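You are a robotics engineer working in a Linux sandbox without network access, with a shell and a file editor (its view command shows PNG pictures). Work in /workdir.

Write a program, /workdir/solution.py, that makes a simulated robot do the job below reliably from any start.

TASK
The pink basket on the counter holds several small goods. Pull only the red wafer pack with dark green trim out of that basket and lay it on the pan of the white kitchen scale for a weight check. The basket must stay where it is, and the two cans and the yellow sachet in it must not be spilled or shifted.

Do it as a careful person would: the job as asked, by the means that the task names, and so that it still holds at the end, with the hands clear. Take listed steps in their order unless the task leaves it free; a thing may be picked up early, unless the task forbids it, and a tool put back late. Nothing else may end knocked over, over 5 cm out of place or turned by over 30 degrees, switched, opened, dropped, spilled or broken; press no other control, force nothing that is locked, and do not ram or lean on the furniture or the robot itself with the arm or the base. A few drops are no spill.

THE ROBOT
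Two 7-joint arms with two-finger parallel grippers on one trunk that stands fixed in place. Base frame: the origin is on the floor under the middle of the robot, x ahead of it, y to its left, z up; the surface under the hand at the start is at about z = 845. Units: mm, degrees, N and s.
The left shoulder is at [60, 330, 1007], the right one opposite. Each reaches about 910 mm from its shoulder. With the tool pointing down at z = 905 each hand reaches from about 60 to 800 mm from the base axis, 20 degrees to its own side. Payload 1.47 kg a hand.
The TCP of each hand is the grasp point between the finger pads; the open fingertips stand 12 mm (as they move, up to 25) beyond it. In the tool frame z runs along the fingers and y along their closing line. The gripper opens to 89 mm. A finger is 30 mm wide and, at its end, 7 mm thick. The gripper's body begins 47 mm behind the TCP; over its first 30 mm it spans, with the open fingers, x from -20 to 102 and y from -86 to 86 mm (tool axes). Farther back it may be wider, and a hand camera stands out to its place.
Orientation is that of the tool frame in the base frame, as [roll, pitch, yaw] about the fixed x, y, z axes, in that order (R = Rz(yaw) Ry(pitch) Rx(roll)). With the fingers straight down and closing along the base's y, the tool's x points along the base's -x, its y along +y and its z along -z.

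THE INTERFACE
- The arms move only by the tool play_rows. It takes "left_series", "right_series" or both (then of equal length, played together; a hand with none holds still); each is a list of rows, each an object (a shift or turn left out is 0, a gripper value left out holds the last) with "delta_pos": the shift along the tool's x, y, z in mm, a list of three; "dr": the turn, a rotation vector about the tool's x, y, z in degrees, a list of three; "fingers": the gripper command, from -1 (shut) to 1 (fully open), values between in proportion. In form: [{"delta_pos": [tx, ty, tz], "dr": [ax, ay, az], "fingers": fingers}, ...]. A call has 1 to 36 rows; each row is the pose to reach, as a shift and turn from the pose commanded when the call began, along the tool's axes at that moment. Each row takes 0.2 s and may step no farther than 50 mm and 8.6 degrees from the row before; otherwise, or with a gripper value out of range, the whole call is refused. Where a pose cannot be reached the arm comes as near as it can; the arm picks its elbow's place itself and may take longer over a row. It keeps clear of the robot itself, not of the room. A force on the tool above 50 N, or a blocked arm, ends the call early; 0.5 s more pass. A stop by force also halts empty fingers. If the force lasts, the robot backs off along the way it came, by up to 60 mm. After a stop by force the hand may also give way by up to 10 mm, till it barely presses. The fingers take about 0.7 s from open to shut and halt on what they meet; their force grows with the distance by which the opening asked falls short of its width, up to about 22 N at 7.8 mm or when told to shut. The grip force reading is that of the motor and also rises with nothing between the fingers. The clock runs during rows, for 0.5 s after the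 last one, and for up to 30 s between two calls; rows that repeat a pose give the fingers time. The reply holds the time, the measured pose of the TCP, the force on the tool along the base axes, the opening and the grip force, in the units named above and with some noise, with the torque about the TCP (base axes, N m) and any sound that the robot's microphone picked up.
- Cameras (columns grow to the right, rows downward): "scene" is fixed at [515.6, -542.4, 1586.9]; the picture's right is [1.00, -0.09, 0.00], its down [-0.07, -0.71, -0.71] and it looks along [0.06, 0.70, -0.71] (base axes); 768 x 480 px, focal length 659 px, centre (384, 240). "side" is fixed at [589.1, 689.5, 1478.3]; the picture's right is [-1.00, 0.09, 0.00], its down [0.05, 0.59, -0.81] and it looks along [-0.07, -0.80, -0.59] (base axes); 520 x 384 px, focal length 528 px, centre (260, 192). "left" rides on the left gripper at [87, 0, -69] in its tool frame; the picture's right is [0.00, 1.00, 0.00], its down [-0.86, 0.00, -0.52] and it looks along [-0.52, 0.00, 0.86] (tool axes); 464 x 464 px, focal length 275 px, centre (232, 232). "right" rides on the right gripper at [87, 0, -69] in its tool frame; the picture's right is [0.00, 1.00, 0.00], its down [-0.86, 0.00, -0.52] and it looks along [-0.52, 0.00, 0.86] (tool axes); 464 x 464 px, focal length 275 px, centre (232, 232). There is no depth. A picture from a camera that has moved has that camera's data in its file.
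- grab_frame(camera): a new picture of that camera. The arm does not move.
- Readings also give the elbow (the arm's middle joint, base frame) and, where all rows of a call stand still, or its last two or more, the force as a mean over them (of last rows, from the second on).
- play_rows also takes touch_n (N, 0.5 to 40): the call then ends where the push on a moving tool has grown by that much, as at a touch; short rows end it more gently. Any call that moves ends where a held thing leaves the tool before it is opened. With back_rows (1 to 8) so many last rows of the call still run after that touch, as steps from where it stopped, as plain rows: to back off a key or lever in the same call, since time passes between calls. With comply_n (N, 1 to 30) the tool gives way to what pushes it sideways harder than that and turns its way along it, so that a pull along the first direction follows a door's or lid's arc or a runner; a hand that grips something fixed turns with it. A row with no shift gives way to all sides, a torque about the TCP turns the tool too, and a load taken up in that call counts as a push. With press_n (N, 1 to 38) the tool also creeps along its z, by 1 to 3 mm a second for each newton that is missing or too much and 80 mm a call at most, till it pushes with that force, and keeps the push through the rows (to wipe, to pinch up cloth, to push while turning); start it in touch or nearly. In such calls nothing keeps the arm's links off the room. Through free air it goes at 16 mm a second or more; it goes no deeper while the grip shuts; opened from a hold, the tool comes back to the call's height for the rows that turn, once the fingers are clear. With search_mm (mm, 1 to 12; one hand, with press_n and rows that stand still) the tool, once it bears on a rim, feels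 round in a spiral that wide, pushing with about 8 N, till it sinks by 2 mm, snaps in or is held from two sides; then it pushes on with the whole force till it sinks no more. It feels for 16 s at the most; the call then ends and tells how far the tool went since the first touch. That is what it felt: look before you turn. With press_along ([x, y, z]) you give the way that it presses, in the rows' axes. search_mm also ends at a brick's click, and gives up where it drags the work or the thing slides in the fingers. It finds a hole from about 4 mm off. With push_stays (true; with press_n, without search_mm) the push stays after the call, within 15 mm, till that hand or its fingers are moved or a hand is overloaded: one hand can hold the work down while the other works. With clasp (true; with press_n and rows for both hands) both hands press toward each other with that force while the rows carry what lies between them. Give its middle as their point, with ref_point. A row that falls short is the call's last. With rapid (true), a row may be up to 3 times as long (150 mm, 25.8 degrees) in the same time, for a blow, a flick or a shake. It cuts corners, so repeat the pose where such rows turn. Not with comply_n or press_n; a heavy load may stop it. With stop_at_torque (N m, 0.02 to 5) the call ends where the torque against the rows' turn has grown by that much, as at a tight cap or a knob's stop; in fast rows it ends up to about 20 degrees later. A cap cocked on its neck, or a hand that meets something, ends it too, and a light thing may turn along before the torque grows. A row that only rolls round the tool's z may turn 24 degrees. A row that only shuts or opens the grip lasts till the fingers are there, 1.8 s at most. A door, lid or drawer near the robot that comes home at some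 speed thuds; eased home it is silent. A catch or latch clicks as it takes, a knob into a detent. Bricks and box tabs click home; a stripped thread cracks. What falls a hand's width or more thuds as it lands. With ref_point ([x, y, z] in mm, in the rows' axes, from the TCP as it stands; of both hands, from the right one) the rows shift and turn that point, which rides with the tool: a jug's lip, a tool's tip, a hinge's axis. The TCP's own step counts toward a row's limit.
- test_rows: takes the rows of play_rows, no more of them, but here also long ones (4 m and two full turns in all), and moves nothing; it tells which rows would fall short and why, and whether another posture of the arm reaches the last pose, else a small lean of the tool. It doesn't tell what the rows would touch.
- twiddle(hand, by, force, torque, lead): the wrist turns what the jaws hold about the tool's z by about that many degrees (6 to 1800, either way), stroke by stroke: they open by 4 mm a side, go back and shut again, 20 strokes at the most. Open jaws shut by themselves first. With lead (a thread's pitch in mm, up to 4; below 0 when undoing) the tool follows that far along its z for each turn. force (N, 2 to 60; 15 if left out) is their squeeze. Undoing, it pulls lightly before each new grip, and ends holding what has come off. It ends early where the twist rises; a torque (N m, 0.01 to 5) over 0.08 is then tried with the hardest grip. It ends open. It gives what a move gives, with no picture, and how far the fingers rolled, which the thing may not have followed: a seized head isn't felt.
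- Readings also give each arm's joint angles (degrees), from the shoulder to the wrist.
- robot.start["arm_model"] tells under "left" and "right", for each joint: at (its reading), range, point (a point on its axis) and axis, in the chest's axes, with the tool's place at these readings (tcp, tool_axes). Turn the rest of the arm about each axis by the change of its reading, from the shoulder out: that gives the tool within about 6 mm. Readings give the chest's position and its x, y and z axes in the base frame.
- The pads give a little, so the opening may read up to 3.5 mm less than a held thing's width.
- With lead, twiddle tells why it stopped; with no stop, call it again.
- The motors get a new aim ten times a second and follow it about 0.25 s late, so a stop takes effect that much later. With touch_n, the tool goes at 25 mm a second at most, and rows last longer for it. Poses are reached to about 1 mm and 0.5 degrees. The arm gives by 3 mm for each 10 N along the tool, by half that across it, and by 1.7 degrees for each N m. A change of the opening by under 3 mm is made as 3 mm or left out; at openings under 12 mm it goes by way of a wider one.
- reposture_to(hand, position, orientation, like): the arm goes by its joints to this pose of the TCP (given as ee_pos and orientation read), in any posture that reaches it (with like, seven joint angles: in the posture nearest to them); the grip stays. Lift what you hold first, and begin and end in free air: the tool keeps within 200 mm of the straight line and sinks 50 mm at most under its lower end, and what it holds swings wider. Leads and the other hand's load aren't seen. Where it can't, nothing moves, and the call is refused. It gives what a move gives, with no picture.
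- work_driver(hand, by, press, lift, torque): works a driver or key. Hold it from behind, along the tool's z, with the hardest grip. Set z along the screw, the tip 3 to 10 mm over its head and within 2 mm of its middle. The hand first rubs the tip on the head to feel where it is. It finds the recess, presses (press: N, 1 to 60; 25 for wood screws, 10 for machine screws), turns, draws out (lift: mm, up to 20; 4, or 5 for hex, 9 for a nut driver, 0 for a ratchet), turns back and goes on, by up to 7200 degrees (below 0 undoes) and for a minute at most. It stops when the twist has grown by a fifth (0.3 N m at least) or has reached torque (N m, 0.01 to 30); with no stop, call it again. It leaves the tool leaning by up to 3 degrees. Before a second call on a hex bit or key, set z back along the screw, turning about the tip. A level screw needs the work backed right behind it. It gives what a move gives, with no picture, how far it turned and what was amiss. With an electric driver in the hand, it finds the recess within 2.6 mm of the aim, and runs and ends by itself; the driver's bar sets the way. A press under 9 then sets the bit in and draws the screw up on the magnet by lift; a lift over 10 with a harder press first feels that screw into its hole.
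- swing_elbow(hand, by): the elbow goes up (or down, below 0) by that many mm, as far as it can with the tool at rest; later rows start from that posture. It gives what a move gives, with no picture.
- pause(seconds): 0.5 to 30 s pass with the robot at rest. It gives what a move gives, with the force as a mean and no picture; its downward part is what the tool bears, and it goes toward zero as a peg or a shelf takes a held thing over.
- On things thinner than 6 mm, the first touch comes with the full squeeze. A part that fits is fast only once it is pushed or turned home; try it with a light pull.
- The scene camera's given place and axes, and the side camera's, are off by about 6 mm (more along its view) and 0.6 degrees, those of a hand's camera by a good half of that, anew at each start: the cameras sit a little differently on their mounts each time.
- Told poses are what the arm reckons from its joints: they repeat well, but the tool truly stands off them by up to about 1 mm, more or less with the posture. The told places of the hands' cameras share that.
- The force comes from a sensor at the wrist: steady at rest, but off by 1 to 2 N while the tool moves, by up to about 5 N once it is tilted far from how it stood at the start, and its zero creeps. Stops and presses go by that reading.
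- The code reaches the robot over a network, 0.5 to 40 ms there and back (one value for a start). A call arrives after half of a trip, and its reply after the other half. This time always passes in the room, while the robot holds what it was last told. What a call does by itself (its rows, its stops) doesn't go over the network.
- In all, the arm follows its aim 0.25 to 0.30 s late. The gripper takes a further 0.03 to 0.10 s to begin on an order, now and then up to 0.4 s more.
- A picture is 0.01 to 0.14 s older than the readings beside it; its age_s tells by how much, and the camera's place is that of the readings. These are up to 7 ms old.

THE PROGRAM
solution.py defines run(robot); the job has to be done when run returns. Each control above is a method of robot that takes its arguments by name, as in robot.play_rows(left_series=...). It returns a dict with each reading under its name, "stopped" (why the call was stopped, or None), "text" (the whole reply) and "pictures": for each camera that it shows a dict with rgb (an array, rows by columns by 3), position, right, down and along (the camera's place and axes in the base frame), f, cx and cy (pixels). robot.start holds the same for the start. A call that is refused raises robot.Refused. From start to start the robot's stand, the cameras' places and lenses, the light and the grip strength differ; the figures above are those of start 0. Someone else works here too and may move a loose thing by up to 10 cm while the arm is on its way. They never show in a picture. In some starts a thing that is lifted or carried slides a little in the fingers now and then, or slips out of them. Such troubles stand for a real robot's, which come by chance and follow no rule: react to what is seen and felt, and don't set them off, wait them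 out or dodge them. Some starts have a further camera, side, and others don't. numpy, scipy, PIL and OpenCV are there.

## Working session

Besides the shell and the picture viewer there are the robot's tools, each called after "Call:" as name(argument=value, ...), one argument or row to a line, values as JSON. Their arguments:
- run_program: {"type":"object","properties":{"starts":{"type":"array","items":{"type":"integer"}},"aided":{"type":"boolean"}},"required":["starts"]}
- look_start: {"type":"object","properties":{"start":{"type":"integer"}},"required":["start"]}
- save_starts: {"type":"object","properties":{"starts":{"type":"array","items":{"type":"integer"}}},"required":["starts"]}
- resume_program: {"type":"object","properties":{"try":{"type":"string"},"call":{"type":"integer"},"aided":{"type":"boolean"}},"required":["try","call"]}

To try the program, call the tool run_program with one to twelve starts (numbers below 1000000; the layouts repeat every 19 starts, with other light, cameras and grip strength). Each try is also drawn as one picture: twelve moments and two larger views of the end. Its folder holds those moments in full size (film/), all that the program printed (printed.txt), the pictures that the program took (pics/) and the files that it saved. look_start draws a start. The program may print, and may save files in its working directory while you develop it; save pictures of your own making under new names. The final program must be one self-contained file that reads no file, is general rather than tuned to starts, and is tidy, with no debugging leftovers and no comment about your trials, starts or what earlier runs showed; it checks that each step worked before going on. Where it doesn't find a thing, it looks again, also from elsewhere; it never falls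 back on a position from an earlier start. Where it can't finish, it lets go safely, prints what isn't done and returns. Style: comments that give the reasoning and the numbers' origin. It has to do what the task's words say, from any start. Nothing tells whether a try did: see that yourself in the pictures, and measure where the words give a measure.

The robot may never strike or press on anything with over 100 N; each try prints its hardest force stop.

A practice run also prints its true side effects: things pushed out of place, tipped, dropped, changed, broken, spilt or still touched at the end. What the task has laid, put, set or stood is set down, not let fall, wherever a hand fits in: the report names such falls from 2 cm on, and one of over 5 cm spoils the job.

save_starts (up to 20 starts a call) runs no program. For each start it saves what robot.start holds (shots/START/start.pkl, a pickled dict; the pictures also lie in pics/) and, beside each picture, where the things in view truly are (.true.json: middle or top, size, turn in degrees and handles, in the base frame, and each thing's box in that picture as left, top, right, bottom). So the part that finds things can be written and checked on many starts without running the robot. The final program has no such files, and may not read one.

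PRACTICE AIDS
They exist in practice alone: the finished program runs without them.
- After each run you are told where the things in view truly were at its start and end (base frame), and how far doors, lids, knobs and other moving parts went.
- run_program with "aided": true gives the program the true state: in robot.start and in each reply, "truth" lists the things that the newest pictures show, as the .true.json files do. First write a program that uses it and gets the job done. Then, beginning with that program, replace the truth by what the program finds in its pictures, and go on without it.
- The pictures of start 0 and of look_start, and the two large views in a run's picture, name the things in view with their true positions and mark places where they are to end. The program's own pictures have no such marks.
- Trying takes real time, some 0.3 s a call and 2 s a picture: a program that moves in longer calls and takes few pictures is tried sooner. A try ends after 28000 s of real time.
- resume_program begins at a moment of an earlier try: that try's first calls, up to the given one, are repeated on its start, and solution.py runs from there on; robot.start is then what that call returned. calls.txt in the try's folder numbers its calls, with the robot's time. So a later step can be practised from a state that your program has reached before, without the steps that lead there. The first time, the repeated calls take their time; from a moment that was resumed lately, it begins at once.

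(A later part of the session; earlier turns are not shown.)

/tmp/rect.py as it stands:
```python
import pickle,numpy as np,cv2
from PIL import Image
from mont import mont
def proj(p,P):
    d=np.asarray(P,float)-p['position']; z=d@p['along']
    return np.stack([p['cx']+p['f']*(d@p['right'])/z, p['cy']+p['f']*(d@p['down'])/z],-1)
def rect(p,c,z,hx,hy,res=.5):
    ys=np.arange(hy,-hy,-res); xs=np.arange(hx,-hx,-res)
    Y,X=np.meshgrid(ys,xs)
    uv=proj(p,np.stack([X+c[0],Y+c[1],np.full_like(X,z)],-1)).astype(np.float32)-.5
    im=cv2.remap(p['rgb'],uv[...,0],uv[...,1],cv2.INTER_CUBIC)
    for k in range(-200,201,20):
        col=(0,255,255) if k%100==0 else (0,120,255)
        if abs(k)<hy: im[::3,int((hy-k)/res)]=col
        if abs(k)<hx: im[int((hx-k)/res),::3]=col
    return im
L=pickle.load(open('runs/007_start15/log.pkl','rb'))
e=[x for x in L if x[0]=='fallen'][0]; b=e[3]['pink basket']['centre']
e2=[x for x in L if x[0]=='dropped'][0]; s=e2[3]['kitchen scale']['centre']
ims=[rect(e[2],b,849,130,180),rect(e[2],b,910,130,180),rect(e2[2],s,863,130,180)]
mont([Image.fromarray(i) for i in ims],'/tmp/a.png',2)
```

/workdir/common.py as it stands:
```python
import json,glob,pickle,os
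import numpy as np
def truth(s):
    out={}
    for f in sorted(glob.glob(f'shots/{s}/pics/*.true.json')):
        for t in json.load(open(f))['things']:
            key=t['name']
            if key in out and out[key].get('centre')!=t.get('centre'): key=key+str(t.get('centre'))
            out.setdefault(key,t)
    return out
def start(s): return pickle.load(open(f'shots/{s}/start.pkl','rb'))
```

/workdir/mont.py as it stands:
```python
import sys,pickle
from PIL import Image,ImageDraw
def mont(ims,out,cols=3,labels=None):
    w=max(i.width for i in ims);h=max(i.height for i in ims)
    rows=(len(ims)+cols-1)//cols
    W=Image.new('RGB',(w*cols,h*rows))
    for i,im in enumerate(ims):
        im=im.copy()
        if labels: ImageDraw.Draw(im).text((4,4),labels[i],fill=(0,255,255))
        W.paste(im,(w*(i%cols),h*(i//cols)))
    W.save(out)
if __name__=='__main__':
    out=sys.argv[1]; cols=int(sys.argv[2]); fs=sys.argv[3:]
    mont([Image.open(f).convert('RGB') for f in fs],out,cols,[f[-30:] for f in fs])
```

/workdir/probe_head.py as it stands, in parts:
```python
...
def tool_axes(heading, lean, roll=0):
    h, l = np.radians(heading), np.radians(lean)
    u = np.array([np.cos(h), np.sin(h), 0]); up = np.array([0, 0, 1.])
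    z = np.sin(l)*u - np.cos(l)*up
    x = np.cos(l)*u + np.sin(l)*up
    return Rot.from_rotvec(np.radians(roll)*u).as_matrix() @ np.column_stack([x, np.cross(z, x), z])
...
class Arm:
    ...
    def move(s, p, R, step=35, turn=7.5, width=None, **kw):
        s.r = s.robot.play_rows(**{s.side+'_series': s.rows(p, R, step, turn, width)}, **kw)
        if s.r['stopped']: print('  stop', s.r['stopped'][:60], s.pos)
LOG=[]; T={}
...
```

View /tmp/a.png

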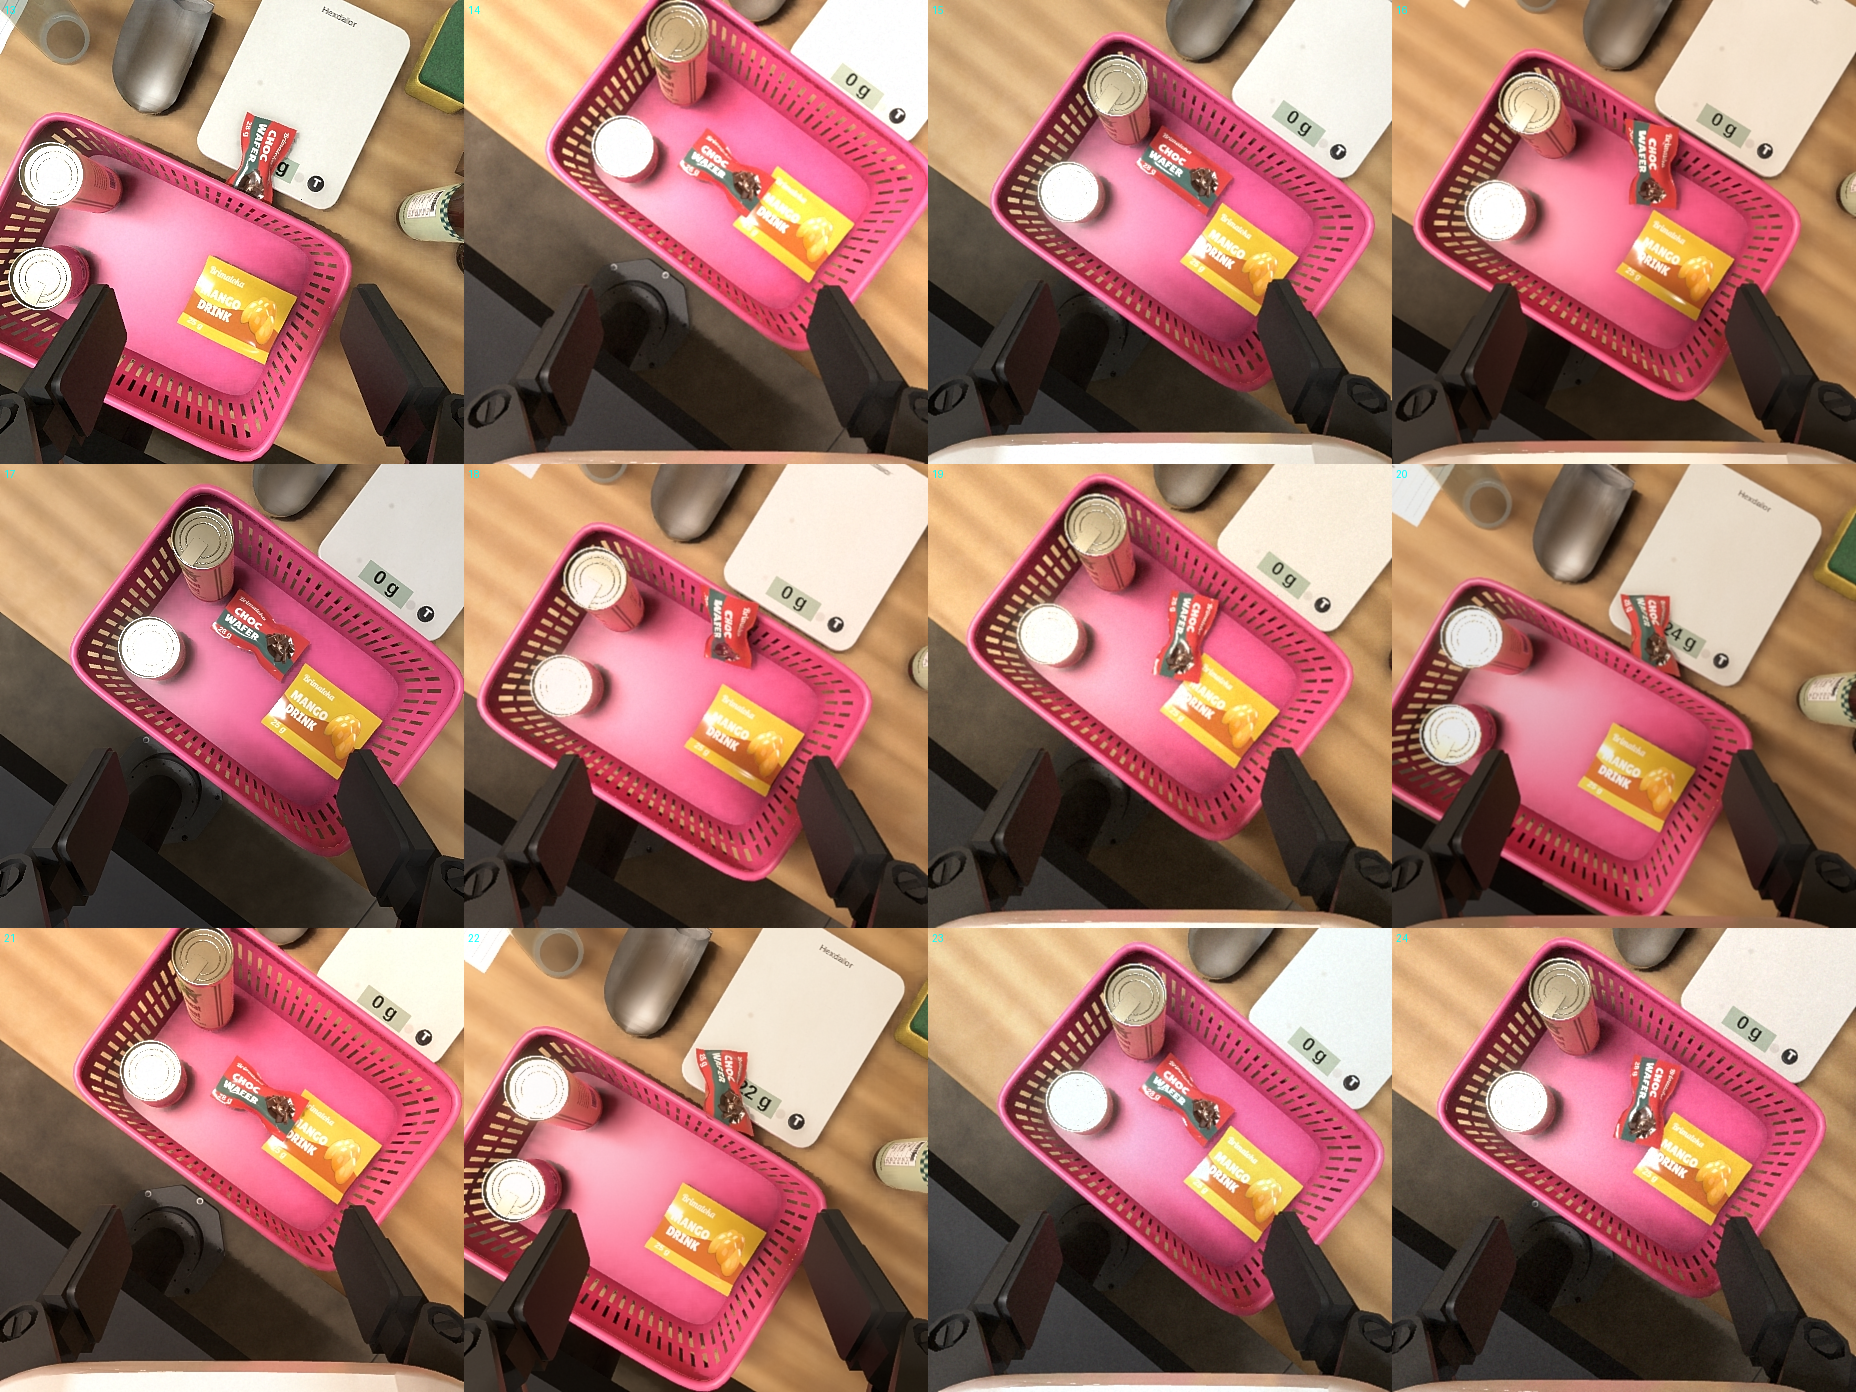

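```bash
cd /workdir; rm -f /tmp/a.png; cp /tmp/rect.py rect_dev.py; python3 rect_dev.py; ls -la /tmp/a.png
```

```text
-rw-r--r-- 1 agent agent 1377094 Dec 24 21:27 /tmp/a.png
```

View /tmp/a.png

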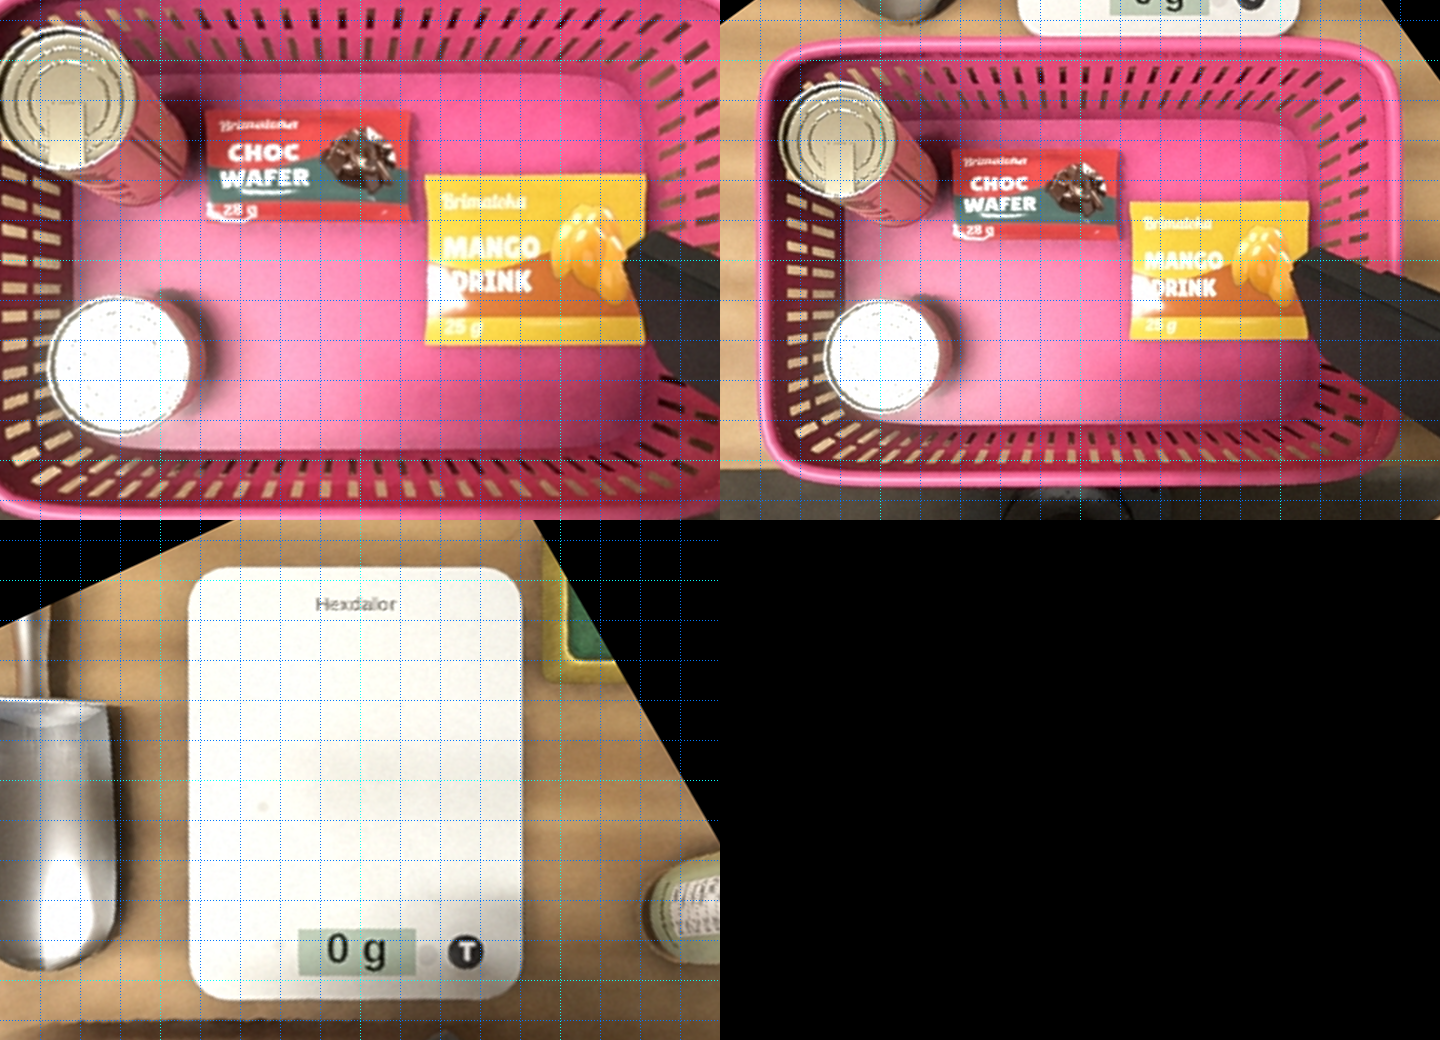

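```bash
cd /workdir; cat > vis.py <<'E'
"""Take the red wafer pack out of the pink basket and lay it on the kitchen scale."""
from dataclasses import dataclass

import cv2
import numpy as np
from scipy import ndimage, optimize
from scipy.spatial.transform import Rotation

UP = np.array([0.0, 0.0, 1.0])
COUNTER_Z = 845.0      # from the robot's description; the basket's rim refines it
CAMERA_AT = np.array([87.0, 0.0, -69.0])

@dataclass(frozen=True)
class Shape:
    """A rounded rectangle, in mm, whose outline shows at `height` over the counter."""
    length: float
    width: float
    corner: float
    height: float

    def distance(self, along, across):
        a = np.abs(along) - self.length / 2 + self.corner
        b = np.abs(across) - self.width / 2 + self.corner
        return (np.hypot(np.maximum(a, 0), np.maximum(b, 0))
                + np.minimum(np.maximum(a, b), 0) - self.corner)

    def weights(self, along, across, inside, outside):
        d = self.distance(along, across)
        inner, outer = (d < 0) & (d > -inside), (d >= 0) & (d < outside)
        return np.float32(inner / inner.sum() - outer / outer.sum())

BASKET = Shape(322, 222, 42, 66)
SCALE = Shape(220, 170, 20, 18)
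SACHET = Shape(110, 85, 1, 9)
PACK = Shape(100, 55, 1, 14)

def unit(v):
    return v / np.linalg.norm(v)

def yaw_axes(degrees):
    return Rotation.from_euler('z', degrees, degrees=True).as_matrix()

def ramp(x, zero, one):
    return np.clip((x - zero) / (one - zero), 0, 1)

def band(x, rise, fall):
    return np.minimum(ramp(x, *rise), ramp(x, *fall[::-1]))

def tip_reach(opening):
    return 12 + np.sqrt(55 ** 2 - (35.465 - (88.9 - opening) / 2) ** 2) - 42.04

@dataclass
class Found:
    shape: Shape
    centre: np.ndarray
    axes: np.ndarray
    score: float

    def local(self, points):
        return (points - self.centre) @ self.axes

    def distance(self, points):
        p = self.local(points)
        return self.shape.distance(p[..., 0], p[..., 1])

    def place(self, along, across, above=0.0):
        return self.centre + np.stack(np.broadcast_arrays(along, across, above), -1) @ self.axes.T

    def __repr__(self):
        a=self.axes
        return f"[{self.centre.round(1)} yaw {np.degrees(np.arctan2(a[1,0],a[0,0])):.1f} pitch {np.degrees(np.arcsin(a[2,0])):.0f} roll {np.degrees(np.arcsin(a[2,1])):.0f} s {self.score:.2f}]"

class View:
    def __init__(self, picture, gains=1.0, offset=np.zeros(3), hidden=None):
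        self.picture = picture
        self.axes = np.array([picture['right'], picture['down'], picture['along']], float)
        self.position = np.array(picture['position'], float) + offset @ self.axes
        self.f = picture['f']
        self.middle = np.array([picture['cx'], picture['cy']]) - 0.5
        self.rgb = cv2.GaussianBlur(np.float32(picture['rgb'][..., :3]) / 255, (0, 0), 0.7) * np.float32(gains)
        self.shown = np.ones(self.rgb.shape[:2], np.float32) if hidden is None else np.float32(~hidden)
        hue, sat, val = cv2.split(cv2.cvtColor(self.rgb, cv2.COLOR_RGB2HSV))
        hue = (hue + 90) % 360 - 90
        lit = ramp(val, 0.10, 0.18)
        self.colour = c = {
            'pink': band(hue, (-50, -40), (-11, -7)) * ramp(sat, 0.12, 0.25) * lit,
            'red': band(hue, (-9, -5), (8, 13)) * ramp(sat, 0.45, 0.58) * lit,
            'green': band(hue, (125, 145), (205, 225)) * ramp(sat, 0.06, 0.14) * ramp(val, 0.75, 0.6) * lit,
            'yellow': band(hue, (14, 20), (62, 75)) * ramp(sat, 0.40, 0.55) * ramp(val, 0.25, 0.35),
            'white': ramp(sat, 0.30, 0.20) * ramp(val, 0.35, 0.50),
        }
        dark_brown = band(hue, (-5, 0), (30, 40)) * ramp(val, 0.42, 0.30)
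        c['pack'] = np.minimum(c['red'] + c['green'] + 0.5 * dark_brown, 1)
        c['lid'] = ramp(sat, 0.55, 0.42) * (1 - c['pink']) * (1 - c['red'])*(1-c['green'])
        self.cache = {}

    def evidence(self, name):
        if name not in self.cache:
            c = self.colour
            if name == 'pack':
                e = c['pack'] + c['green'] - np.minimum(c['pink'] + c['yellow'] + 0.3 * c['white'], 1)
            else:
                e = 2 * c[name] - 1
            self.cache[name] = cv2.GaussianBlur(np.float32(e * self.shown), (0, 0), 1.0)
        return self.cache[name]

    def project(self, points):
        p = (points - self.position) @ self.axes.T
        return self.middle + self.f * p[..., :2] / np.maximum(p[..., 2:], 1.0)

    def rays(self, pixels):
        xy = (pixels - self.middle) / self.f
        return np.concatenate([xy, np.ones_like(xy[..., :1])], -1) @ self.axes

    def sample(self, image, points):
        uv = np.float32(np.clip(self.project(points), -9, 9999))
        flat = uv.ndim == 2
        out = cv2.remap(image, uv[None] if flat else uv, None, cv2.INTER_LINEAR)
        return out[0] if flat else out

def plane_grid(centre, reach, cell):
    steps = np.arange(-int(reach / cell), int(reach / cell) + 1) * cell
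    x, y = np.meshgrid(steps, steps, indexing='ij')
    return centre + np.stack([x, y, 0 * x], -1)

def mean_evidence(views, name, points):
    total = sum(v.sample(v.evidence(name), points) for v in views)
    shown = sum(v.sample(v.shown, points) for v in views)
    return np.float32(total / np.maximum(shown, 1))

def search(views, name, shape, centre, reach, inside, cell=5, allowed=None, yaws=range(0, 180, 10), outside=15):
    size = np.hypot(shape.length, shape.width) / 2 + outside
    grid = plane_grid(centre, reach + size, cell)
    evidence = mean_evidence(views, name, grid)
    patch = plane_grid(np.zeros(3), size, cell)
    ok = np.abs(grid - centre).max(-1) <= reach
    if allowed is not None:
        ok &= allowed(grid)
    best = Found(shape, centre, np.eye(3), -9)
    for yaw in yaws:
        p = patch @ yaw_axes(yaw)
        score = cv2.filter2D(evidence, -1, shape.weights(p[..., 0], p[..., 1], inside, outside), borderType=cv2.BORDER_CONSTANT)
        score = np.where(ok, score / 2, -9)
        at = np.unravel_index(score.argmax(), score.shape)
        if score[at] > best.score:
            best = Found(shape, grid[at], yaw_axes(yaw), float(score[at]))
    return best

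def refine(views, name, guess, inside, outside=6, free_height=False, cell=2):
    shape = guess.shape
    grid = plane_grid(np.zeros(3), shape.length / 2 + outside, cell) + [cell / 2, cell / 2, 0]
    w = shape.weights(grid[..., 0], grid[..., 1], inside, outside)
    points, w = grid[w != 0], w[w != 0]
    lever = 115 / shape.length

    def pose(q):
        rise = q[3] if free_height else 0
        return guess.centre + guess.axes @ [q[0], q[1], rise], guess.axes @ yaw_axes(q[2] * lever)

    def misfit(q):
        centre, axes = pose(q)
        return -float(w @ mean_evidence(views, name, centre + points @ axes.T)) / 2

    n = 4 if free_height else 3
    q = np.zeros(n)
    for step in (8, 3):
        fit = optimize.minimize(misfit, q, method='Nelder-Mead', options=dict(
            initial_simplex=q + step * np.vstack([np.zeros(n), np.eye(n)]), xatol=0.2, fatol=1e-3))
        q = fit.x
    return Found(shape, *pose(q), -fit.fun)
E
cat > t1.py <<'E'
from vis import *
from common import *
import time
for s in range(19):
    st=start(s); T=truth(s)
    t0=time.time()
    V=[View(p) for p in st['pictures'].values()]
    b=search(V,'pink',BASKET,np.array([550,0,COUNTER_Z+50.]),500,inside=200,cell=8,outside=30)
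    sc=search(V,'white',SCALE,np.array([550,0,COUNTER_Z+18.]),500,inside=200,cell=8,outside=20)
    print(s,len(V),(b.centre-T['pink basket']['centre'])[:2],b, (sc.centre-[0,0,0])[:2]-np.array(T['pink basket']['centre'][:2])-[250,-50],sc,round(time.time()-t0,2))
E
python3 t1.py
```

```text
0 4 [  5. -58.] [[510.  -8. 895.] yaw 90.0 pitch 0 roll 0 s 0.28] [-5.  0.] [[750.   0. 863.] yaw 0.0 pitch 0 roll 0 s 0.66] 0.99
1 4 [ 15. -48.] [[470. -48. 895.] yaw 80.0 pitch 0 roll 0 s 0.29] [-3.  2.] [[702. -48. 863.] yaw 0.0 pitch 0 roll 0 s 0.83] 0.9
2 4 [  5. -56.] [[510. -56. 895.] yaw 80.0 pitch 0 roll 0 s 0.37] [3. 2.] [[758. -48. 863.] yaw 0.0 pitch 0 roll 0 s 0.70] 0.64
3 4 [  5. -58.] [[510.  -8. 895.] yaw 80.0 pitch 0 roll 0 s 0.34] [3. 0.] [[758.   0. 863.] yaw 0.0 pitch 0 roll 0 s 0.77] 0.61
4 4 [  7. -56.] [[462. -56. 895.] yaw 100.0 pitch 0 roll 0 s 0.27] [-3.  2.] [[702. -48. 863.] yaw 0.0 pitch 0 roll 0 s 0.69] 0.61
5 4 [  5. -64.] [[510. -64. 895.] yaw 100.0 pitch 0 roll 0 s 0.33] [19. -6.] [[774. -56. 863.] yaw 0.0 pitch 0 roll 0 s 0.68] 0.74
6 4 [  5. -58.] [[510.  -8. 895.] yaw 80.0 pitch 0 roll 0 s 0.31] [-5.  0.] [[750.   0. 863.] yaw 0.0 pitch 0 roll 0 s 0.80] 0.91
7 4 [ 15. -16.] [[470. -16. 895.] yaw 80.0 pitch 0 roll 0 s 0.28] [5. 2.] [[710. -48. 863.] yaw 0.0 pitch 0 roll 0 s 0.74] 0.88
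8 4 [  5. -40.] [[510. -40. 895.] yaw 100.0 pitch 0 roll 0 s 0.33] [ 3. 10.] [[758. -40. 863.] yaw 0.0 pitch 0 roll 0 s 0.67] 0.91
9 4 [ 13. -42.] [[518.   8. 895.] yaw 80.0 pitch 0 roll 0 s 0.34] [-5.  0.] [[750.   0. 863.] yaw 0.0 pitch 0 roll 0 s 0.78] 0.9
10 4 [ -1. -40.] [[454. -40. 895.] yaw 100.0 pitch 0 roll 0 s 0.36] [5. 2.] [[710. -48. 863.] yaw 0.0 pitch 0 roll 0 s 0.61] 0.92
11 4 [ -3. -56.] [[502. -56. 895.] yaw 100.0 pitch 0 roll 0 s 0.32] [-5.  2.] [[750. -48. 863.] yaw 0.0 pitch 0 roll 0 s 0.69] 0.92
12 4 [  5. -48.] [[510. -48. 895.] yaw 90.0 pitch 0 roll 0 s 0.32] [3. 2.] [[758. -48. 863.] yaw 0.0 pitch 0 roll 0 s 0.77] 0.9
13 4 [  5. -48.] [[510. -48. 895.] yaw 100.0 pitch 0 roll 0 s 0.34] [3. 2.] [[758. -48. 863.] yaw 0.0 pitch 0 roll 0 s 0.76] 0.89
14 4 [ 13. -48.] [[518. -48. 895.] yaw 80.0 pitch 0 roll 0 s 0.32] [3. 2.] [[758. -48. 863.] yaw 0.0 pitch 0 roll 0 s 0.76] 0.89
15 4 [-3. -8.] [[502.  -8. 895.] yaw 100.0 pitch 0 roll 0 s 0.32] [ 3. 10.] [[758. -40. 863.] yaw 0.0 pitch 0 roll 0 s 0.64] 0.91
16 4 [  5. -56.] [[510. -56. 895.] yaw 100.0 pitch 0 roll 0 s 0.33] [3. 2.] [[758. -48. 863.] yaw 0.0 pitch 0 roll 0 s 0.63] 0.9
17 4 [ 13. -48.] [[518. -48. 895.] yaw 80.0 pitch 0 roll 0 s 0.34] [3. 2.] [[758. -48. 863.] yaw 0.0 pitch 0 roll 0 s 0.66] 0.91
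18 4 [ 13. -48.] [[518. -48. 895.] yaw 100.0 pitch 0 roll 0 s 0.35] [3. 2.] [[758. -48. 863.] yaw 0.0 pitch 0 roll 0 s 0.69] 0.72
```

```bash
cd /workdir; cat >> vis.py <<'E'

# Outer face of a finger: (mm behind the tip, mm outside the pad's face).
FINGER_OUTLINE = np.array([[0, 7], [18, 8], [30, 11], [38, 21], [54, 37], [61, 42], [75, 42]], float)
CAMERA_AXES = np.array([[0, 1, 0], [-0.857, 0, -0.515], [-0.515, 0, 0.857]])

def finger_picture(opening, picture, side, length=75):
    """Where one finger shows in the hand camera's picture."""
    mask = np.zeros(picture['rgb'].shape[:2], np.uint8)
    outline = FINGER_OUTLINE[FINGER_OUTLINE[:, 0] <= length]
    for pair in zip(outline, outline[1:]):
        corners = np.array([[x, side * (opening / 2 + y), tip_reach(opening) - back]
                            for back, out in pair for x in (-15, 15) for y in (0, out)])
        p = (corners - CAMERA_AT) @ CAMERA_AXES.T
        uv = [picture['cx'] - .5, picture['cy'] - .5] + picture['f'] * p[:, :2] / p[:, 2:]
        cv2.fillConvexPoly(mask, cv2.convexHull(np.int32(np.round(uv * 16))), 1, shift=4)
    return mask

def mount_offset(pictures, opening):
    bright = np.max([p['rgb'].max(-1) for p in pictures], 0).astype(np.float32)
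    light = ramp(bright, 70, 130)
    shifts = []
    for side in (-1, 1):
        finger = finger_picture(opening, pictures[0], side)
        rows = np.flatnonzero(finger.any(1))
        depth = ndimage.distance_transform_edt(finger) - ndimage.distance_transform_edt(1 - finger)
        weights = -np.sign(depth) * (np.abs(depth) <= 6)
        weights[rows[0] + 60:] = 0
        r, c = np.nonzero(weights)
        patch = np.float32(weights[r.min():r.max() + 1, c.min():c.max() + 1]) / len(r)
        area = light[r.min() - 25:r.max() + 26, c.min() - 25:c.max() + 26]
        _, score, _, at = cv2.minMaxLoc(cv2.matchTemplate(area, patch, cv2.TM_CCORR))
        shifts.append([at[0] - 25, at[1] - 25, 2*score])
    return np.array(shifts)
E
cat > t2.py <<'E'
from vis import *
import pickle,time
from PIL import Image
from mont import mont
ims=[]
for s in range(13,25):
    L=pickle.load(open(f'runs/007_start{s}/log.pkl','rb'))
    P=[e[2] for e in L if e[0] in('scale','basket','pack')]; T=L[9][3]
    V=[View(e[2]) for e in L if e[0]=='start']
    b=search(V,'pink',BASKET,np.array([550,0,COUNTER_Z+55.]),500,inside=25,cell=8,outside=25)
    bt=np.array(T['pink basket']['centre'],float); bt[2]=911
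    st=np.array(T['kitchen scale']['centre'],float); st[2]=863
    m=finger_picture(88.9,P[0],1)|finger_picture(88.9,P[0],-1)
    hid=ndimage.binary_dilation(m,iterations=14); hid[425:]=True
    W=[View(p,hidden=hid) for p in P]
    b2=search(W[4:],'pink',BASKET,np.r_[b.centre[:2],911],80,inside=10,cell=4,outside=10,yaws=range(0,180,4))
    b3=refine(W[4:],'pink',b2,6,free_height=True)
    s1=search(W[:2],'white',SCALE,st+[30,20,0],200,inside=200,cell=5)
    s2=refine(W[:2],'white',s1,8,free_height=True)
    sh=mount_offset(P,88.9)
    pic=P[4]; A=np.array([pic['right'],pic['down'],pic['along']])
    print(s,(b.centre-bt)[:2],round(b.score,2),'|',(A@(b3.centre-bt)).round(1),round(b3.score,2),'|',(W[0].axes@(s2.centre-st)).round(1),round(s2.score,2),'|',sh.round(2).tolist(), pic['f'])
    im=np.max([p['rgb'] for p in P],0); im[(m>0)&~ndimage.binary_erosion(m)]=(0,255,0); ims.append(Image.fromarray(im[240:]))
mont(ims,'/tmp/b.png',3)
E
python3 t2.py
```

```text
13 [ 5. -8.] 0.39 | [ -9.9 -68.7  -6.1] 0.29 | [ 2.6  0.4 -6.8] 0.78 | [[-6.0, 0.0, 0.89], [9.0, 0.0, 0.91]] 274.7
14 [ 5. -8.] 0.3 | [ 7.1  4.9 -4.2] 0.71 | [8.4 4.6 0.1] 0.76 | [[9.0, 4.0, 0.82], [10.0, 3.0, 0.93]] 274.7
15 [-3.  0.] 0.36 | [-1.3  1.1 -3.1] 0.71 | [-0.7  0.1 -1. ] 0.76 | [[1.0, -1.0, 0.88], [-5.0, -2.0, 0.84]] 274.7
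16 [ 13. -16.] 0.33 | [-1.9  0.6 -2.2] 0.7 | [-1.5 -1.   4. ] 0.77 | [[5.0, 2.0, 0.84], [-1.0, 2.0, 0.88]] 274.7
17 [21.  0.] 0.31 | [-0.2  2.3 -9.7] 0.71 | [ 0.2  1.5 -5.2] 0.78 | [[-4.0, 1.0, 0.92], [5.0, 2.0, 0.94]] 274.7
18 [13.  0.] 0.35 | [ 1.   3.2 -5.2] 0.73 | [ 1.2  2.5 -0.2] 0.77 | [[-1.0, 9.0, 0.87], [0.0, 11.0, 0.86]] 274.7
19 [-3.  6.] 0.34 | [ 1.4 -0.2 -3.6] 0.7 | [ 1.1 -1.6 -0.1] 0.77 | [[1.0, 3.0, 0.83], [-1.0, 2.0, 0.8]] 274.7
20 [15. -8.] 0.26 | [-2.5  1.7 -3.4] 0.72 | [-2.9  1.2  2.4] 0.76 | [[-3.0, 4.0, 0.92], [-3.0, 4.0, 0.86]] 274.7
21 [5. 0.] 0.26 | [-0.5 -0.6 -4.3] 0.69 | [ 0.3 -1.4  0.9] 0.77 | [[1.0, -5.0, 0.87], [0.0, -4.0, 0.86]] 274.7
22 [  5. -10.] 0.31 | [  5.1  68.3 -11.7] 0.32 | [ 2.2 -3.2 -6.2] 0.78 | [[-7.0, -2.0, 0.94], [8.0, -3.0, 0.92]] 274.7
23 [15.  0.] 0.31 | [-0.1  0.  -5.4] 0.71 | [ 0.   0.2 -3.4] 0.76 | [[3.0, 2.0, 0.86], [2.0, 2.0, 0.9]] 274.7
24 [5. 0.] 0.36 | [-0.2  5.8 -2.9] 0.72 | [0.7 5.9 0.2] 0.77 | [[-8.0, 6.0, 0.92], [-11.0, 8.0, 0.77]] 274.7
```

View /tmp/b.png

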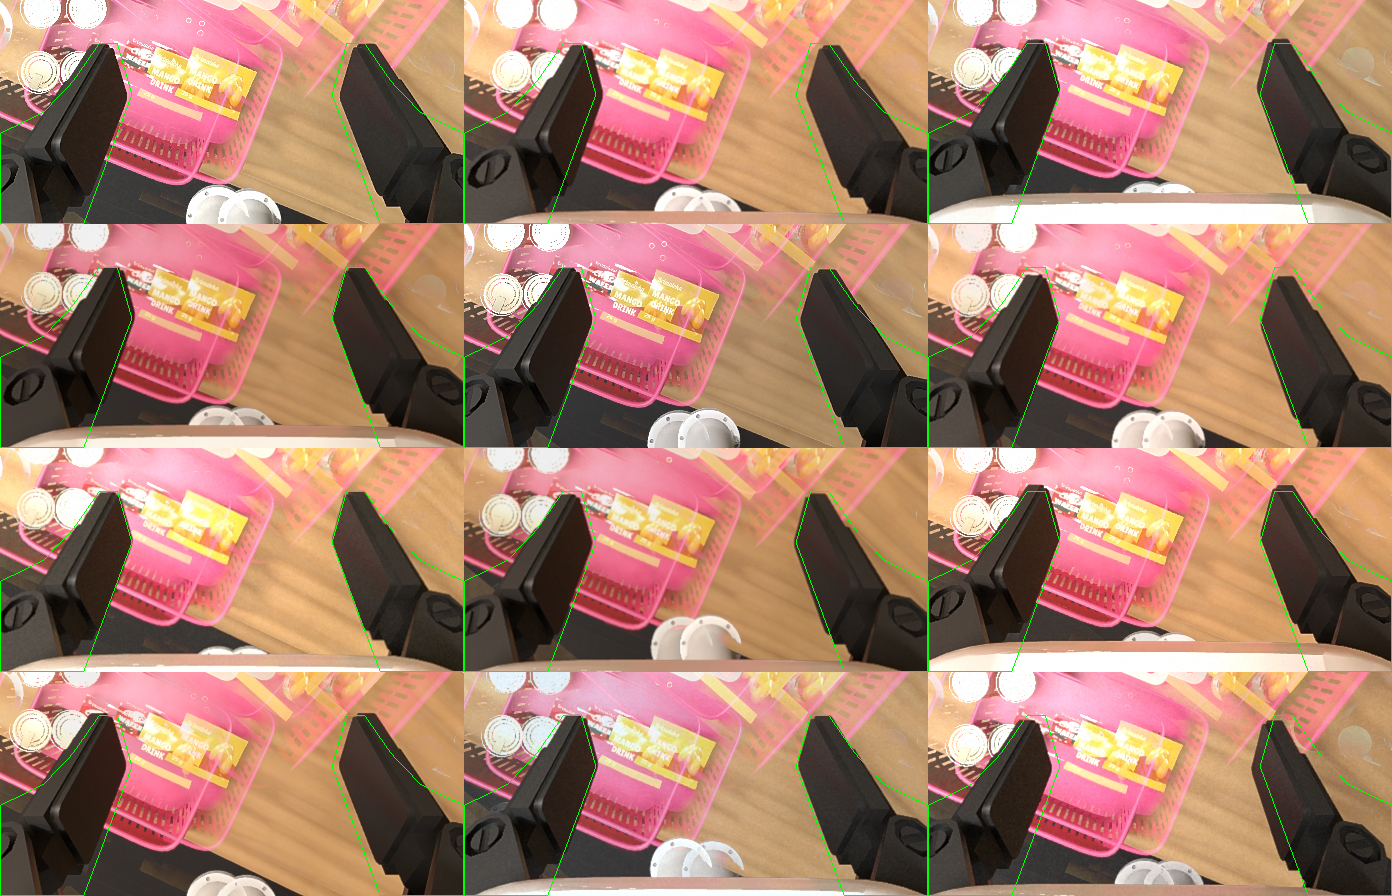

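```bash
cd /workdir; grep -l test_rows runs/*/solution.py | head; grep -n -A3 test_rows runs/002_start0/solution.py | head -30; head -c 2500 runs/002_start0/printed.txt; python3 - <<'E'
from common import *
st=start(0); print(st.keys()); print(st['arm_model']['right'])
E
```

```text
runs/002_start0/solution.py
75:    print(robot.test_rows(right_series=a.rows([p[0], p[1], 970], R))['text'])
76-    a.move([p[0], p[1], 970], R, tag='carry', step=25); upd(a.r)
77-    look('right', 'carried'); look('scene', 'carried')
78-    a.move([p[0], p[1], 900], R, tag='lower', step=20); upd(a.r)
look t 3.4 want [ 505.    8. 1080.] pos [ 505.     7.5 1080. ] [-179.8, -29.7, 90.0] F [-0.1, 0.1, 0.4] w 88.9 0.0 j [49.7, 3.9, -22.9, 101.1, 31.1, 64.5, -74.0] elbow [119.9, -290.9, 1296.1] stop None []
t: 3.4
left_ee_pos: [338.4, 197.1, 1124.8]
left_orientation: [180.0, 0.0, 180.0]
left_force: [0.1, 0.3, 0.0]
left_ft_torque: [-0.04, 0.01, 0.0]
left_width: 88.9
left_gripper_force: 0.1
left_joint angles: [63.6, -36.1, -24.7, 119.3, -14.3, 94.1, -137.8]
left_elbow: [20.0, 459.9, 1272.0]
right_ee_pos: [505.0, 7.5, 1080.0]
right_orientation: [-179.8, -29.7, 90.0]
right_force: [-0.1, 0.1, 0.4]
right_ft_torque: [-0.04, -0.03, -0.02]
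right_width: 88.9
right_gripper_force: 0.0
right_joint angles: [49.7, 3.9, -22.9, 101.1, 31.1, 64.5, -74.0]
right_elbow: [119.9, -290.9, 1296.1]
right joints allow a turn about the tool's z of: [250.0, -100.0]
chest position: [0.0, -0.1, 1007.1]
chest axes: [[1.0, 0.0, 0.0], [0.0, 1.0, 0.0], [0.0, 0.0, 1.0]]
hover t 4.8 want [505.  65. 980.] pos [505.7  65.7 981. ] [-179.9, -30.3, 90.0] F [0.2, 0.0, 0.0] w 80.0 0.1 j [50.9, 13.1, -18.1, 106.0, 38.7, 50.4, -78.5] elbow [144.9, -251.0, 1281.1] stop None []
hover t 5.8 want [505.  65. 930.] pos [504.7  65.3 930.3] [179.7, -30.1, 90.2] F [-0.1, 0.3, 0.4] w 80.0 0.1 j [53.3, 16.6, -20.0, 109.6, 44.4, 45.1, -84.7] elbow [153.0, -236.1, 1274.2] stop None []
down t 7.3 want [505.  65. 885.] pos [505.2  64.2 883.7] [179.8, -30.0, 90.2] F [0.1, 0.4, 0.2] w 80.0 0.0 j [51.6, 20.7, -17.5, 111.4, 49.5, 40.9, -90.3] elbow [166.0, -222.0, 1263.2] stop None []
touch t 9.9 want [505.  65. 865.] pos [504.8  65.8 869.7] [-180.0, -29.9, 89.7] F [-0.5, -0.2, 0.8] w 80.0 0.9 j [51.1, 22.2, -16.5, 111.5, 51.0, 39.5, -91.3] elbow [169.9, -216.9, 1259.2] stop stopped in row 10 (right hand): the force on the tool changed by as much as was asked; the commanded pose now lies on the row's line, as far along as the tool got []
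t: 9.9
left_ee_pos: [338.3, 197.1, 1124.9]
left_orientation: [180.0, 0.0, 180.0]
left_force: [-0.1, 0.1, 0.1]
left_ft_torque: [-0.03, -0.02, 0.01]
left_width: 88.9
left_gripper_force: 0.0
left_joint angles: [63.6, -36.1, -24.7, 119.3, -14.3, 94.1, -137.8]
left_elbow: [20.0, 459.9, 1272.0]
right_ee_pos: [504.8, 65.8, 869.7]
right_orientation: [-180.0, -29.9, 89.7]
right_force: [-0.5, -0.2, 0.8]
right_ft_torque: [-0.03, 0.01, 0.0]
right_width: 80.0
right_gripper_force: 0.9
right_joint angles: [51.1, 22.2, -16.5, 111.5, 51.0, 39.5, -91.3]
right_elbow: [169.9, -216.9, 1259.2]
right joints alldict_keys(['stopped', 'text', 't', 'left_ee_pos', 'left_orientation', 'left_force', 'left_ft_torque', 'left_width', 'left_gripper_force', 'left_joint angles', 'left_elbow', 'right_ee_pos', 'right_orientation', 'right_force', 'right_ft_torque', 'right_width', 'right_gripper_force', 'right_joint angles', 'right_elbow', 'chest position', 'chest axes', 'pictures', 'arm_model'])
{'at': [57.08, -23.97, -19.11, 108.79, -7.62, 94.08, -141.05], 'range': [[-175.0, 175.0], [-116.0, 118.0], [-175.0, 175.0], [-3.0, 181.0], [-175.0, 175.0], [-95.0, 178.0], [-175.0, 175.0]], 'point': [[60.0, -330.0, 0.0], [60.0, -330.0, 0.0], [-4.7, -429.9, 267.7], [34.4, -401.2, 287.9], [302.4, -197.6, 388.1], [302.4, -197.6, 388.1], [361.2, -149.9, 291.0]], 'axis': [[0.0, 0.0, 1.0], [-0.8394, 0.5435, 0.0], [-0.2208, -0.341, 0.9138], [-0.6306, 0.7646, 0.133], [0.7755, 0.6276, 0.069], [-0.6291, 0.7773, 0.0007], [-0.0021, -0.0008, -1.0]], 'slides': [False, False, False, False, False, False, False], 'tcp': [360.9, -150.0, 141.2], 'tool_axes': [[-1.0, -0.0006, 0.0021], [-0.0006, 1.0, -0.0008], [-0.0021, -0.0008, -1.0]]}
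```

```bash
cd /workdir; grep -n -i -E "short|reached|all rows|posture|lean" runs/002_start0/printed.txt | cut -c1-500 | head; cat probe_head.py > solution.py; cat >> solution.py <<'E'
def run(robot):
    l = Arm(robot, 'left'); l.move([300, 450, 1180], l.R)
    a = Arm(robot, 'right')
    def t(p,R):
        r = robot.test_rows(right_series=a.rows(p,R,step=1000,turn=1000))
        print(p, {k:v for k,v in r.items() if k!='text'} if p[0]==600 else '', r['text'][:330])
    t([600,0,1000], tool_axes(30,25))
    t([773,0,900], tool_axes(25,0))
    t([737,-16,1066], tool_axes(25,31))
    t([505,60,880], tool_axes(-90,25))
    t([505,60,880], tool_axes(180,25))
    t([505,60,880], tool_axes(-30,25))
    t([505,60,880], tool_axes(130,25))
    t([660,60,890], tool_axes(200,10))
    for cam in ('scene','side'):
        pass
    a.move([560,-40,1000], tool_axes(90,0))
    for cam in ('scene','side'):
        r = robot.grab_frame(camera=cam); LOG.append((r['pictures'][cam], a.pos, a.R))
    a.move([560,-40,1000], tool_axes(0,0))
    for cam in ('scene','side'):
        r = robot.grab_frame(camera=cam); LOG.append((r['pictures'][cam], a.pos, a.R))
    print(a.r['text'][-330:])
    pickle.dump(LOG, open('log.pkl','wb'))
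E
```

```text
(no output)
```

Call:
run_program(
  starts=[0],
  aided=true,
)

```text
start 0: the program ran to its end; ended at 9 s after 15 calls; force stops 0; side effects: none; picture: runs/011_start0/film.png
truly, at the start (base frame, mm): wafer pack middle [505.0, 68.0, 859.0], turned -90.0 degrees; kitchen scale pan top [773.0, 0.0, 863.0], turned -90.0 degrees; liver spread can middle [455.0, 160.0, 867.0], turned -90.0 degrees; mango drink sachet middle [505.0, -38.0, 853.0], turned -90.0 degrees; meat loaf can middle [560.0, 163.0, 891.0], turned -90.0 degrees; pink basket middle [505.0, 50.0, 879.0], turned -90.0 degrees; fish sauce cap middle [690.0, -180.0, 1011.0], turned -50.0 degrees; soy sauce cap middle [680.0, -265.0, 1033.0], turned -160.0 degrees; refill bottle cap middle [700.0, 275.0, 1033.0], turned -90.0 degrees; fish sauce bottle middle [690.0, -180.0, 930.0], turned -50.0 degrees; soy sauce cap middle [695.0, -350.0, 1033.0], turned 70.0 degrees; soy sauce bottle middle [680.0, -265.0, 942.0], turned -160.0 degrees; empty refill bottle middle [700.0, 275.0, 942.0], turned -90.0 degrees; kitchen scale tare button middle [669.0, -55.0, 864.0], slid to -0.0 (shut 0.0, open 2.0); soy sauce cap middle [685.0, -430.0, 1033.0], turned 25.0 degrees; soy sauce bottle middle [695.0, -350.0, 942.0], turned 70.0 degrees
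truly, at the end (base frame, mm): wafer pack middle [505.0, 68.0, 859.0], turned -90.0 degrees; kitchen scale pan top [773.0, 0.0, 863.0], turned -90.0 degrees; liver spread can middle [455.0, 160.0, 867.0], turned -90.0 degrees; mango drink sachet middle [505.0, -38.0, 853.0], turned -90.0 degrees; meat loaf can middle [560.0, 163.0, 891.0], turned -90.0 degrees; pink basket middle [505.0, 50.0, 879.0], turned -90.0 degrees; kitchen scale tare button middle [669.0, -55.0, 864.0], slid to -0.0 (shut 0.0, open 2.0); fish sauce cap middle [690.0, -180.0, 1011.0], turned -50.0 degrees; fish sauce bottle middle [690.0, -180.0, 930.0], turned -50.0 degrees; kitchen scale middle [755.0, 0.0, 854.0], turned -90.0 degrees; soy sauce cap middle [680.0, -265.0, 1033.0], turned -160.0 degrees; soy sauce bottle middle [680.0, -265.0, 942.0], turned -160.0 degrees; rice scoop middle [770.0, 160.0, 866.0], turned 2.0 degrees; soy sauce cap middle [695.0, -350.0, 1033.0], turned 70.0 degrees; tuna can middle [810.0, -245.0, 893.0], turned -165.0 degrees; sponge middle [860.0, -135.0, 861.0]
truly, parts that move: kitchen scale tare button slides from 0 (shut) to 2 (open) mm: -0 at the start, -0 to -0 on the way, -0 at the end
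0, 15.0], 'yaw': -50.0, 'tilt': 0, 'foot_top_z': [1003.0, 1018.0]}, {'name': 'soy sauce cap', 'centre': [680.0, -265.0, 1033.0], 'size': [33.0, 33.0, 18.0], 'yaw': -160.0, 'tilt': 0, 'foot_top_z': [1024.0, 1042.0]}, {'name': 'fish sauce bottle', 'centre': [690.0, -180.0, 930.0], 'size': [54.0, 54.0, 170.0], 'yaw': -50.0, 'tilt': 0, 'foot_top_z': [845.0, 1015.0]}, {'name': 'soy sauce cap', 'centre': [695.0, -350.0, 1033.0], 'size': [33.0, 33.0, 18.0], 'yaw': 70.0, 'tilt': 0, 'foot_top_z': [1024.0, 1042.0]}, {'name': 'soy sauce bottle', 'centre': [680.0, -265.0, 942.0], 'size': [60.0, 60.0, 194.0], 'yaw': -160.0, 'tilt': 0, 'foot_top_z': [845.0, 1039.0]}, {'name': 'kitchen scale tare button', 'centre': [669.0, -55.0, 864.0], 'handles': [[669.0, -55.0, 866.0]], 'moves': 'slides', 'axis': [0.0, 0.0, -1.0], 'now': -0.0, 'shut_open': [0.0, 2.0]}, {'name': 'soy sauce cap', 'centre': [685.0, -430.0, 1033.0], 'size': [33.0, 33.0, 18.0], 'yaw': 25.0, 'tilt': 0, 'foot_top_z': [1024.0, 1042.0]}, {'name': 'soy sauce bottle', 'centre': [695.0, -350.0, 942.0], 'size': [60.0, 60.0, 194.0], 'yaw': 70.0, 'tilt': 0, 'foot_top_z': [845.0, 1039.0]}], 'pictures': {}} every row is in reach
[773, 0, 900]  right hand would fall short: row 1 (row 1: the arm is stretched; short by 103.0 mm and 31.0 degrees; no clear posture reaches the last pose from here; it does with the tool turned by [13.0, -27.0, 0.0] degrees about the base axes)
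[737, -16, 1066]  every row is in reach
[505, 60, 880]  right hand would fall short: row 1 (row 1: joint 7 at its end (1 is at the shoulder); short by 64.0 mm and 16.0 degrees; another posture of the arm reaches the last pose)
[505, 60, 880]  every row is in reach
[505, 60, 880]  right hand would fall short: row 1 (row 1: joint 7 at its end (1 is at the shoulder); short by 161.0 mm and 66.0 degrees; another posture of the arm reaches the last pose)
[505, 60, 880]  every row is in reach
[660, 60, 890]  right hand would fall short: row 1 (row 1: the arm is stretched; short by 63.0 mm and 3.0 degrees; no clear posture reaches the last pose from here; it does with the tool turned by [27.0, -13.0, -4.0] degrees about the base axes)
[-0.05, -0.03, -0.01]
right_width: 88.9
right_gripper_force: 0.1
right_joint angles: [59.0, 23.9, -36.8, 85.0, 14.6, 75.7, 21.5]
right_elbow: [168.1, -212.1, 1257.8]
right joints allow a turn about the tool's z of: [170.0, -200.0]
chest position: [0.0, -0.1, 1007.1]
chest axes: [[1.0, 0.0, 0.0], [0.0, 1.0, 0.0], [0.0, 0.0, 1.0]]
```

```bash
cd /workdir; cat > t3.py <<'E'
from vis import *
import pickle
from PIL import Image
from mont import mont
L=pickle.load(open('runs/011_start0/log.pkl','rb'))
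ims=[]
for k,(pic,p,R) in enumerate(L):
    v=View(pic)
    # rectify on the vertical plane through the TCP that faces the camera
    ax = 1 if k<2 else 0
    a=np.arange(-180,180,.75); z=np.arange(-330,40,.75)
    A,Z=np.meshgrid(a,z)
    P=p+A[...,None]*R[:,ax]+Z[...,None]*R[:,2]
    im=np.uint8(255*np.clip(v.sample(v.rgb,P),0,1)**.6)
    for t in range(-320,181,20):
        col=(0,255,255) if t%100==0 else (0,120,255)
        if abs(t)<180: im[::4,int((t+180)/.75)]=col
        if -330<t<40: im[int((t+330)/.75),::4]=col
    ims.append(Image.fromarray(im))
mont(ims,'/tmp/c.png',4,['y scene','y side','x scene','x side'])
E
python3 t3.py
```

```text
(no output)
```

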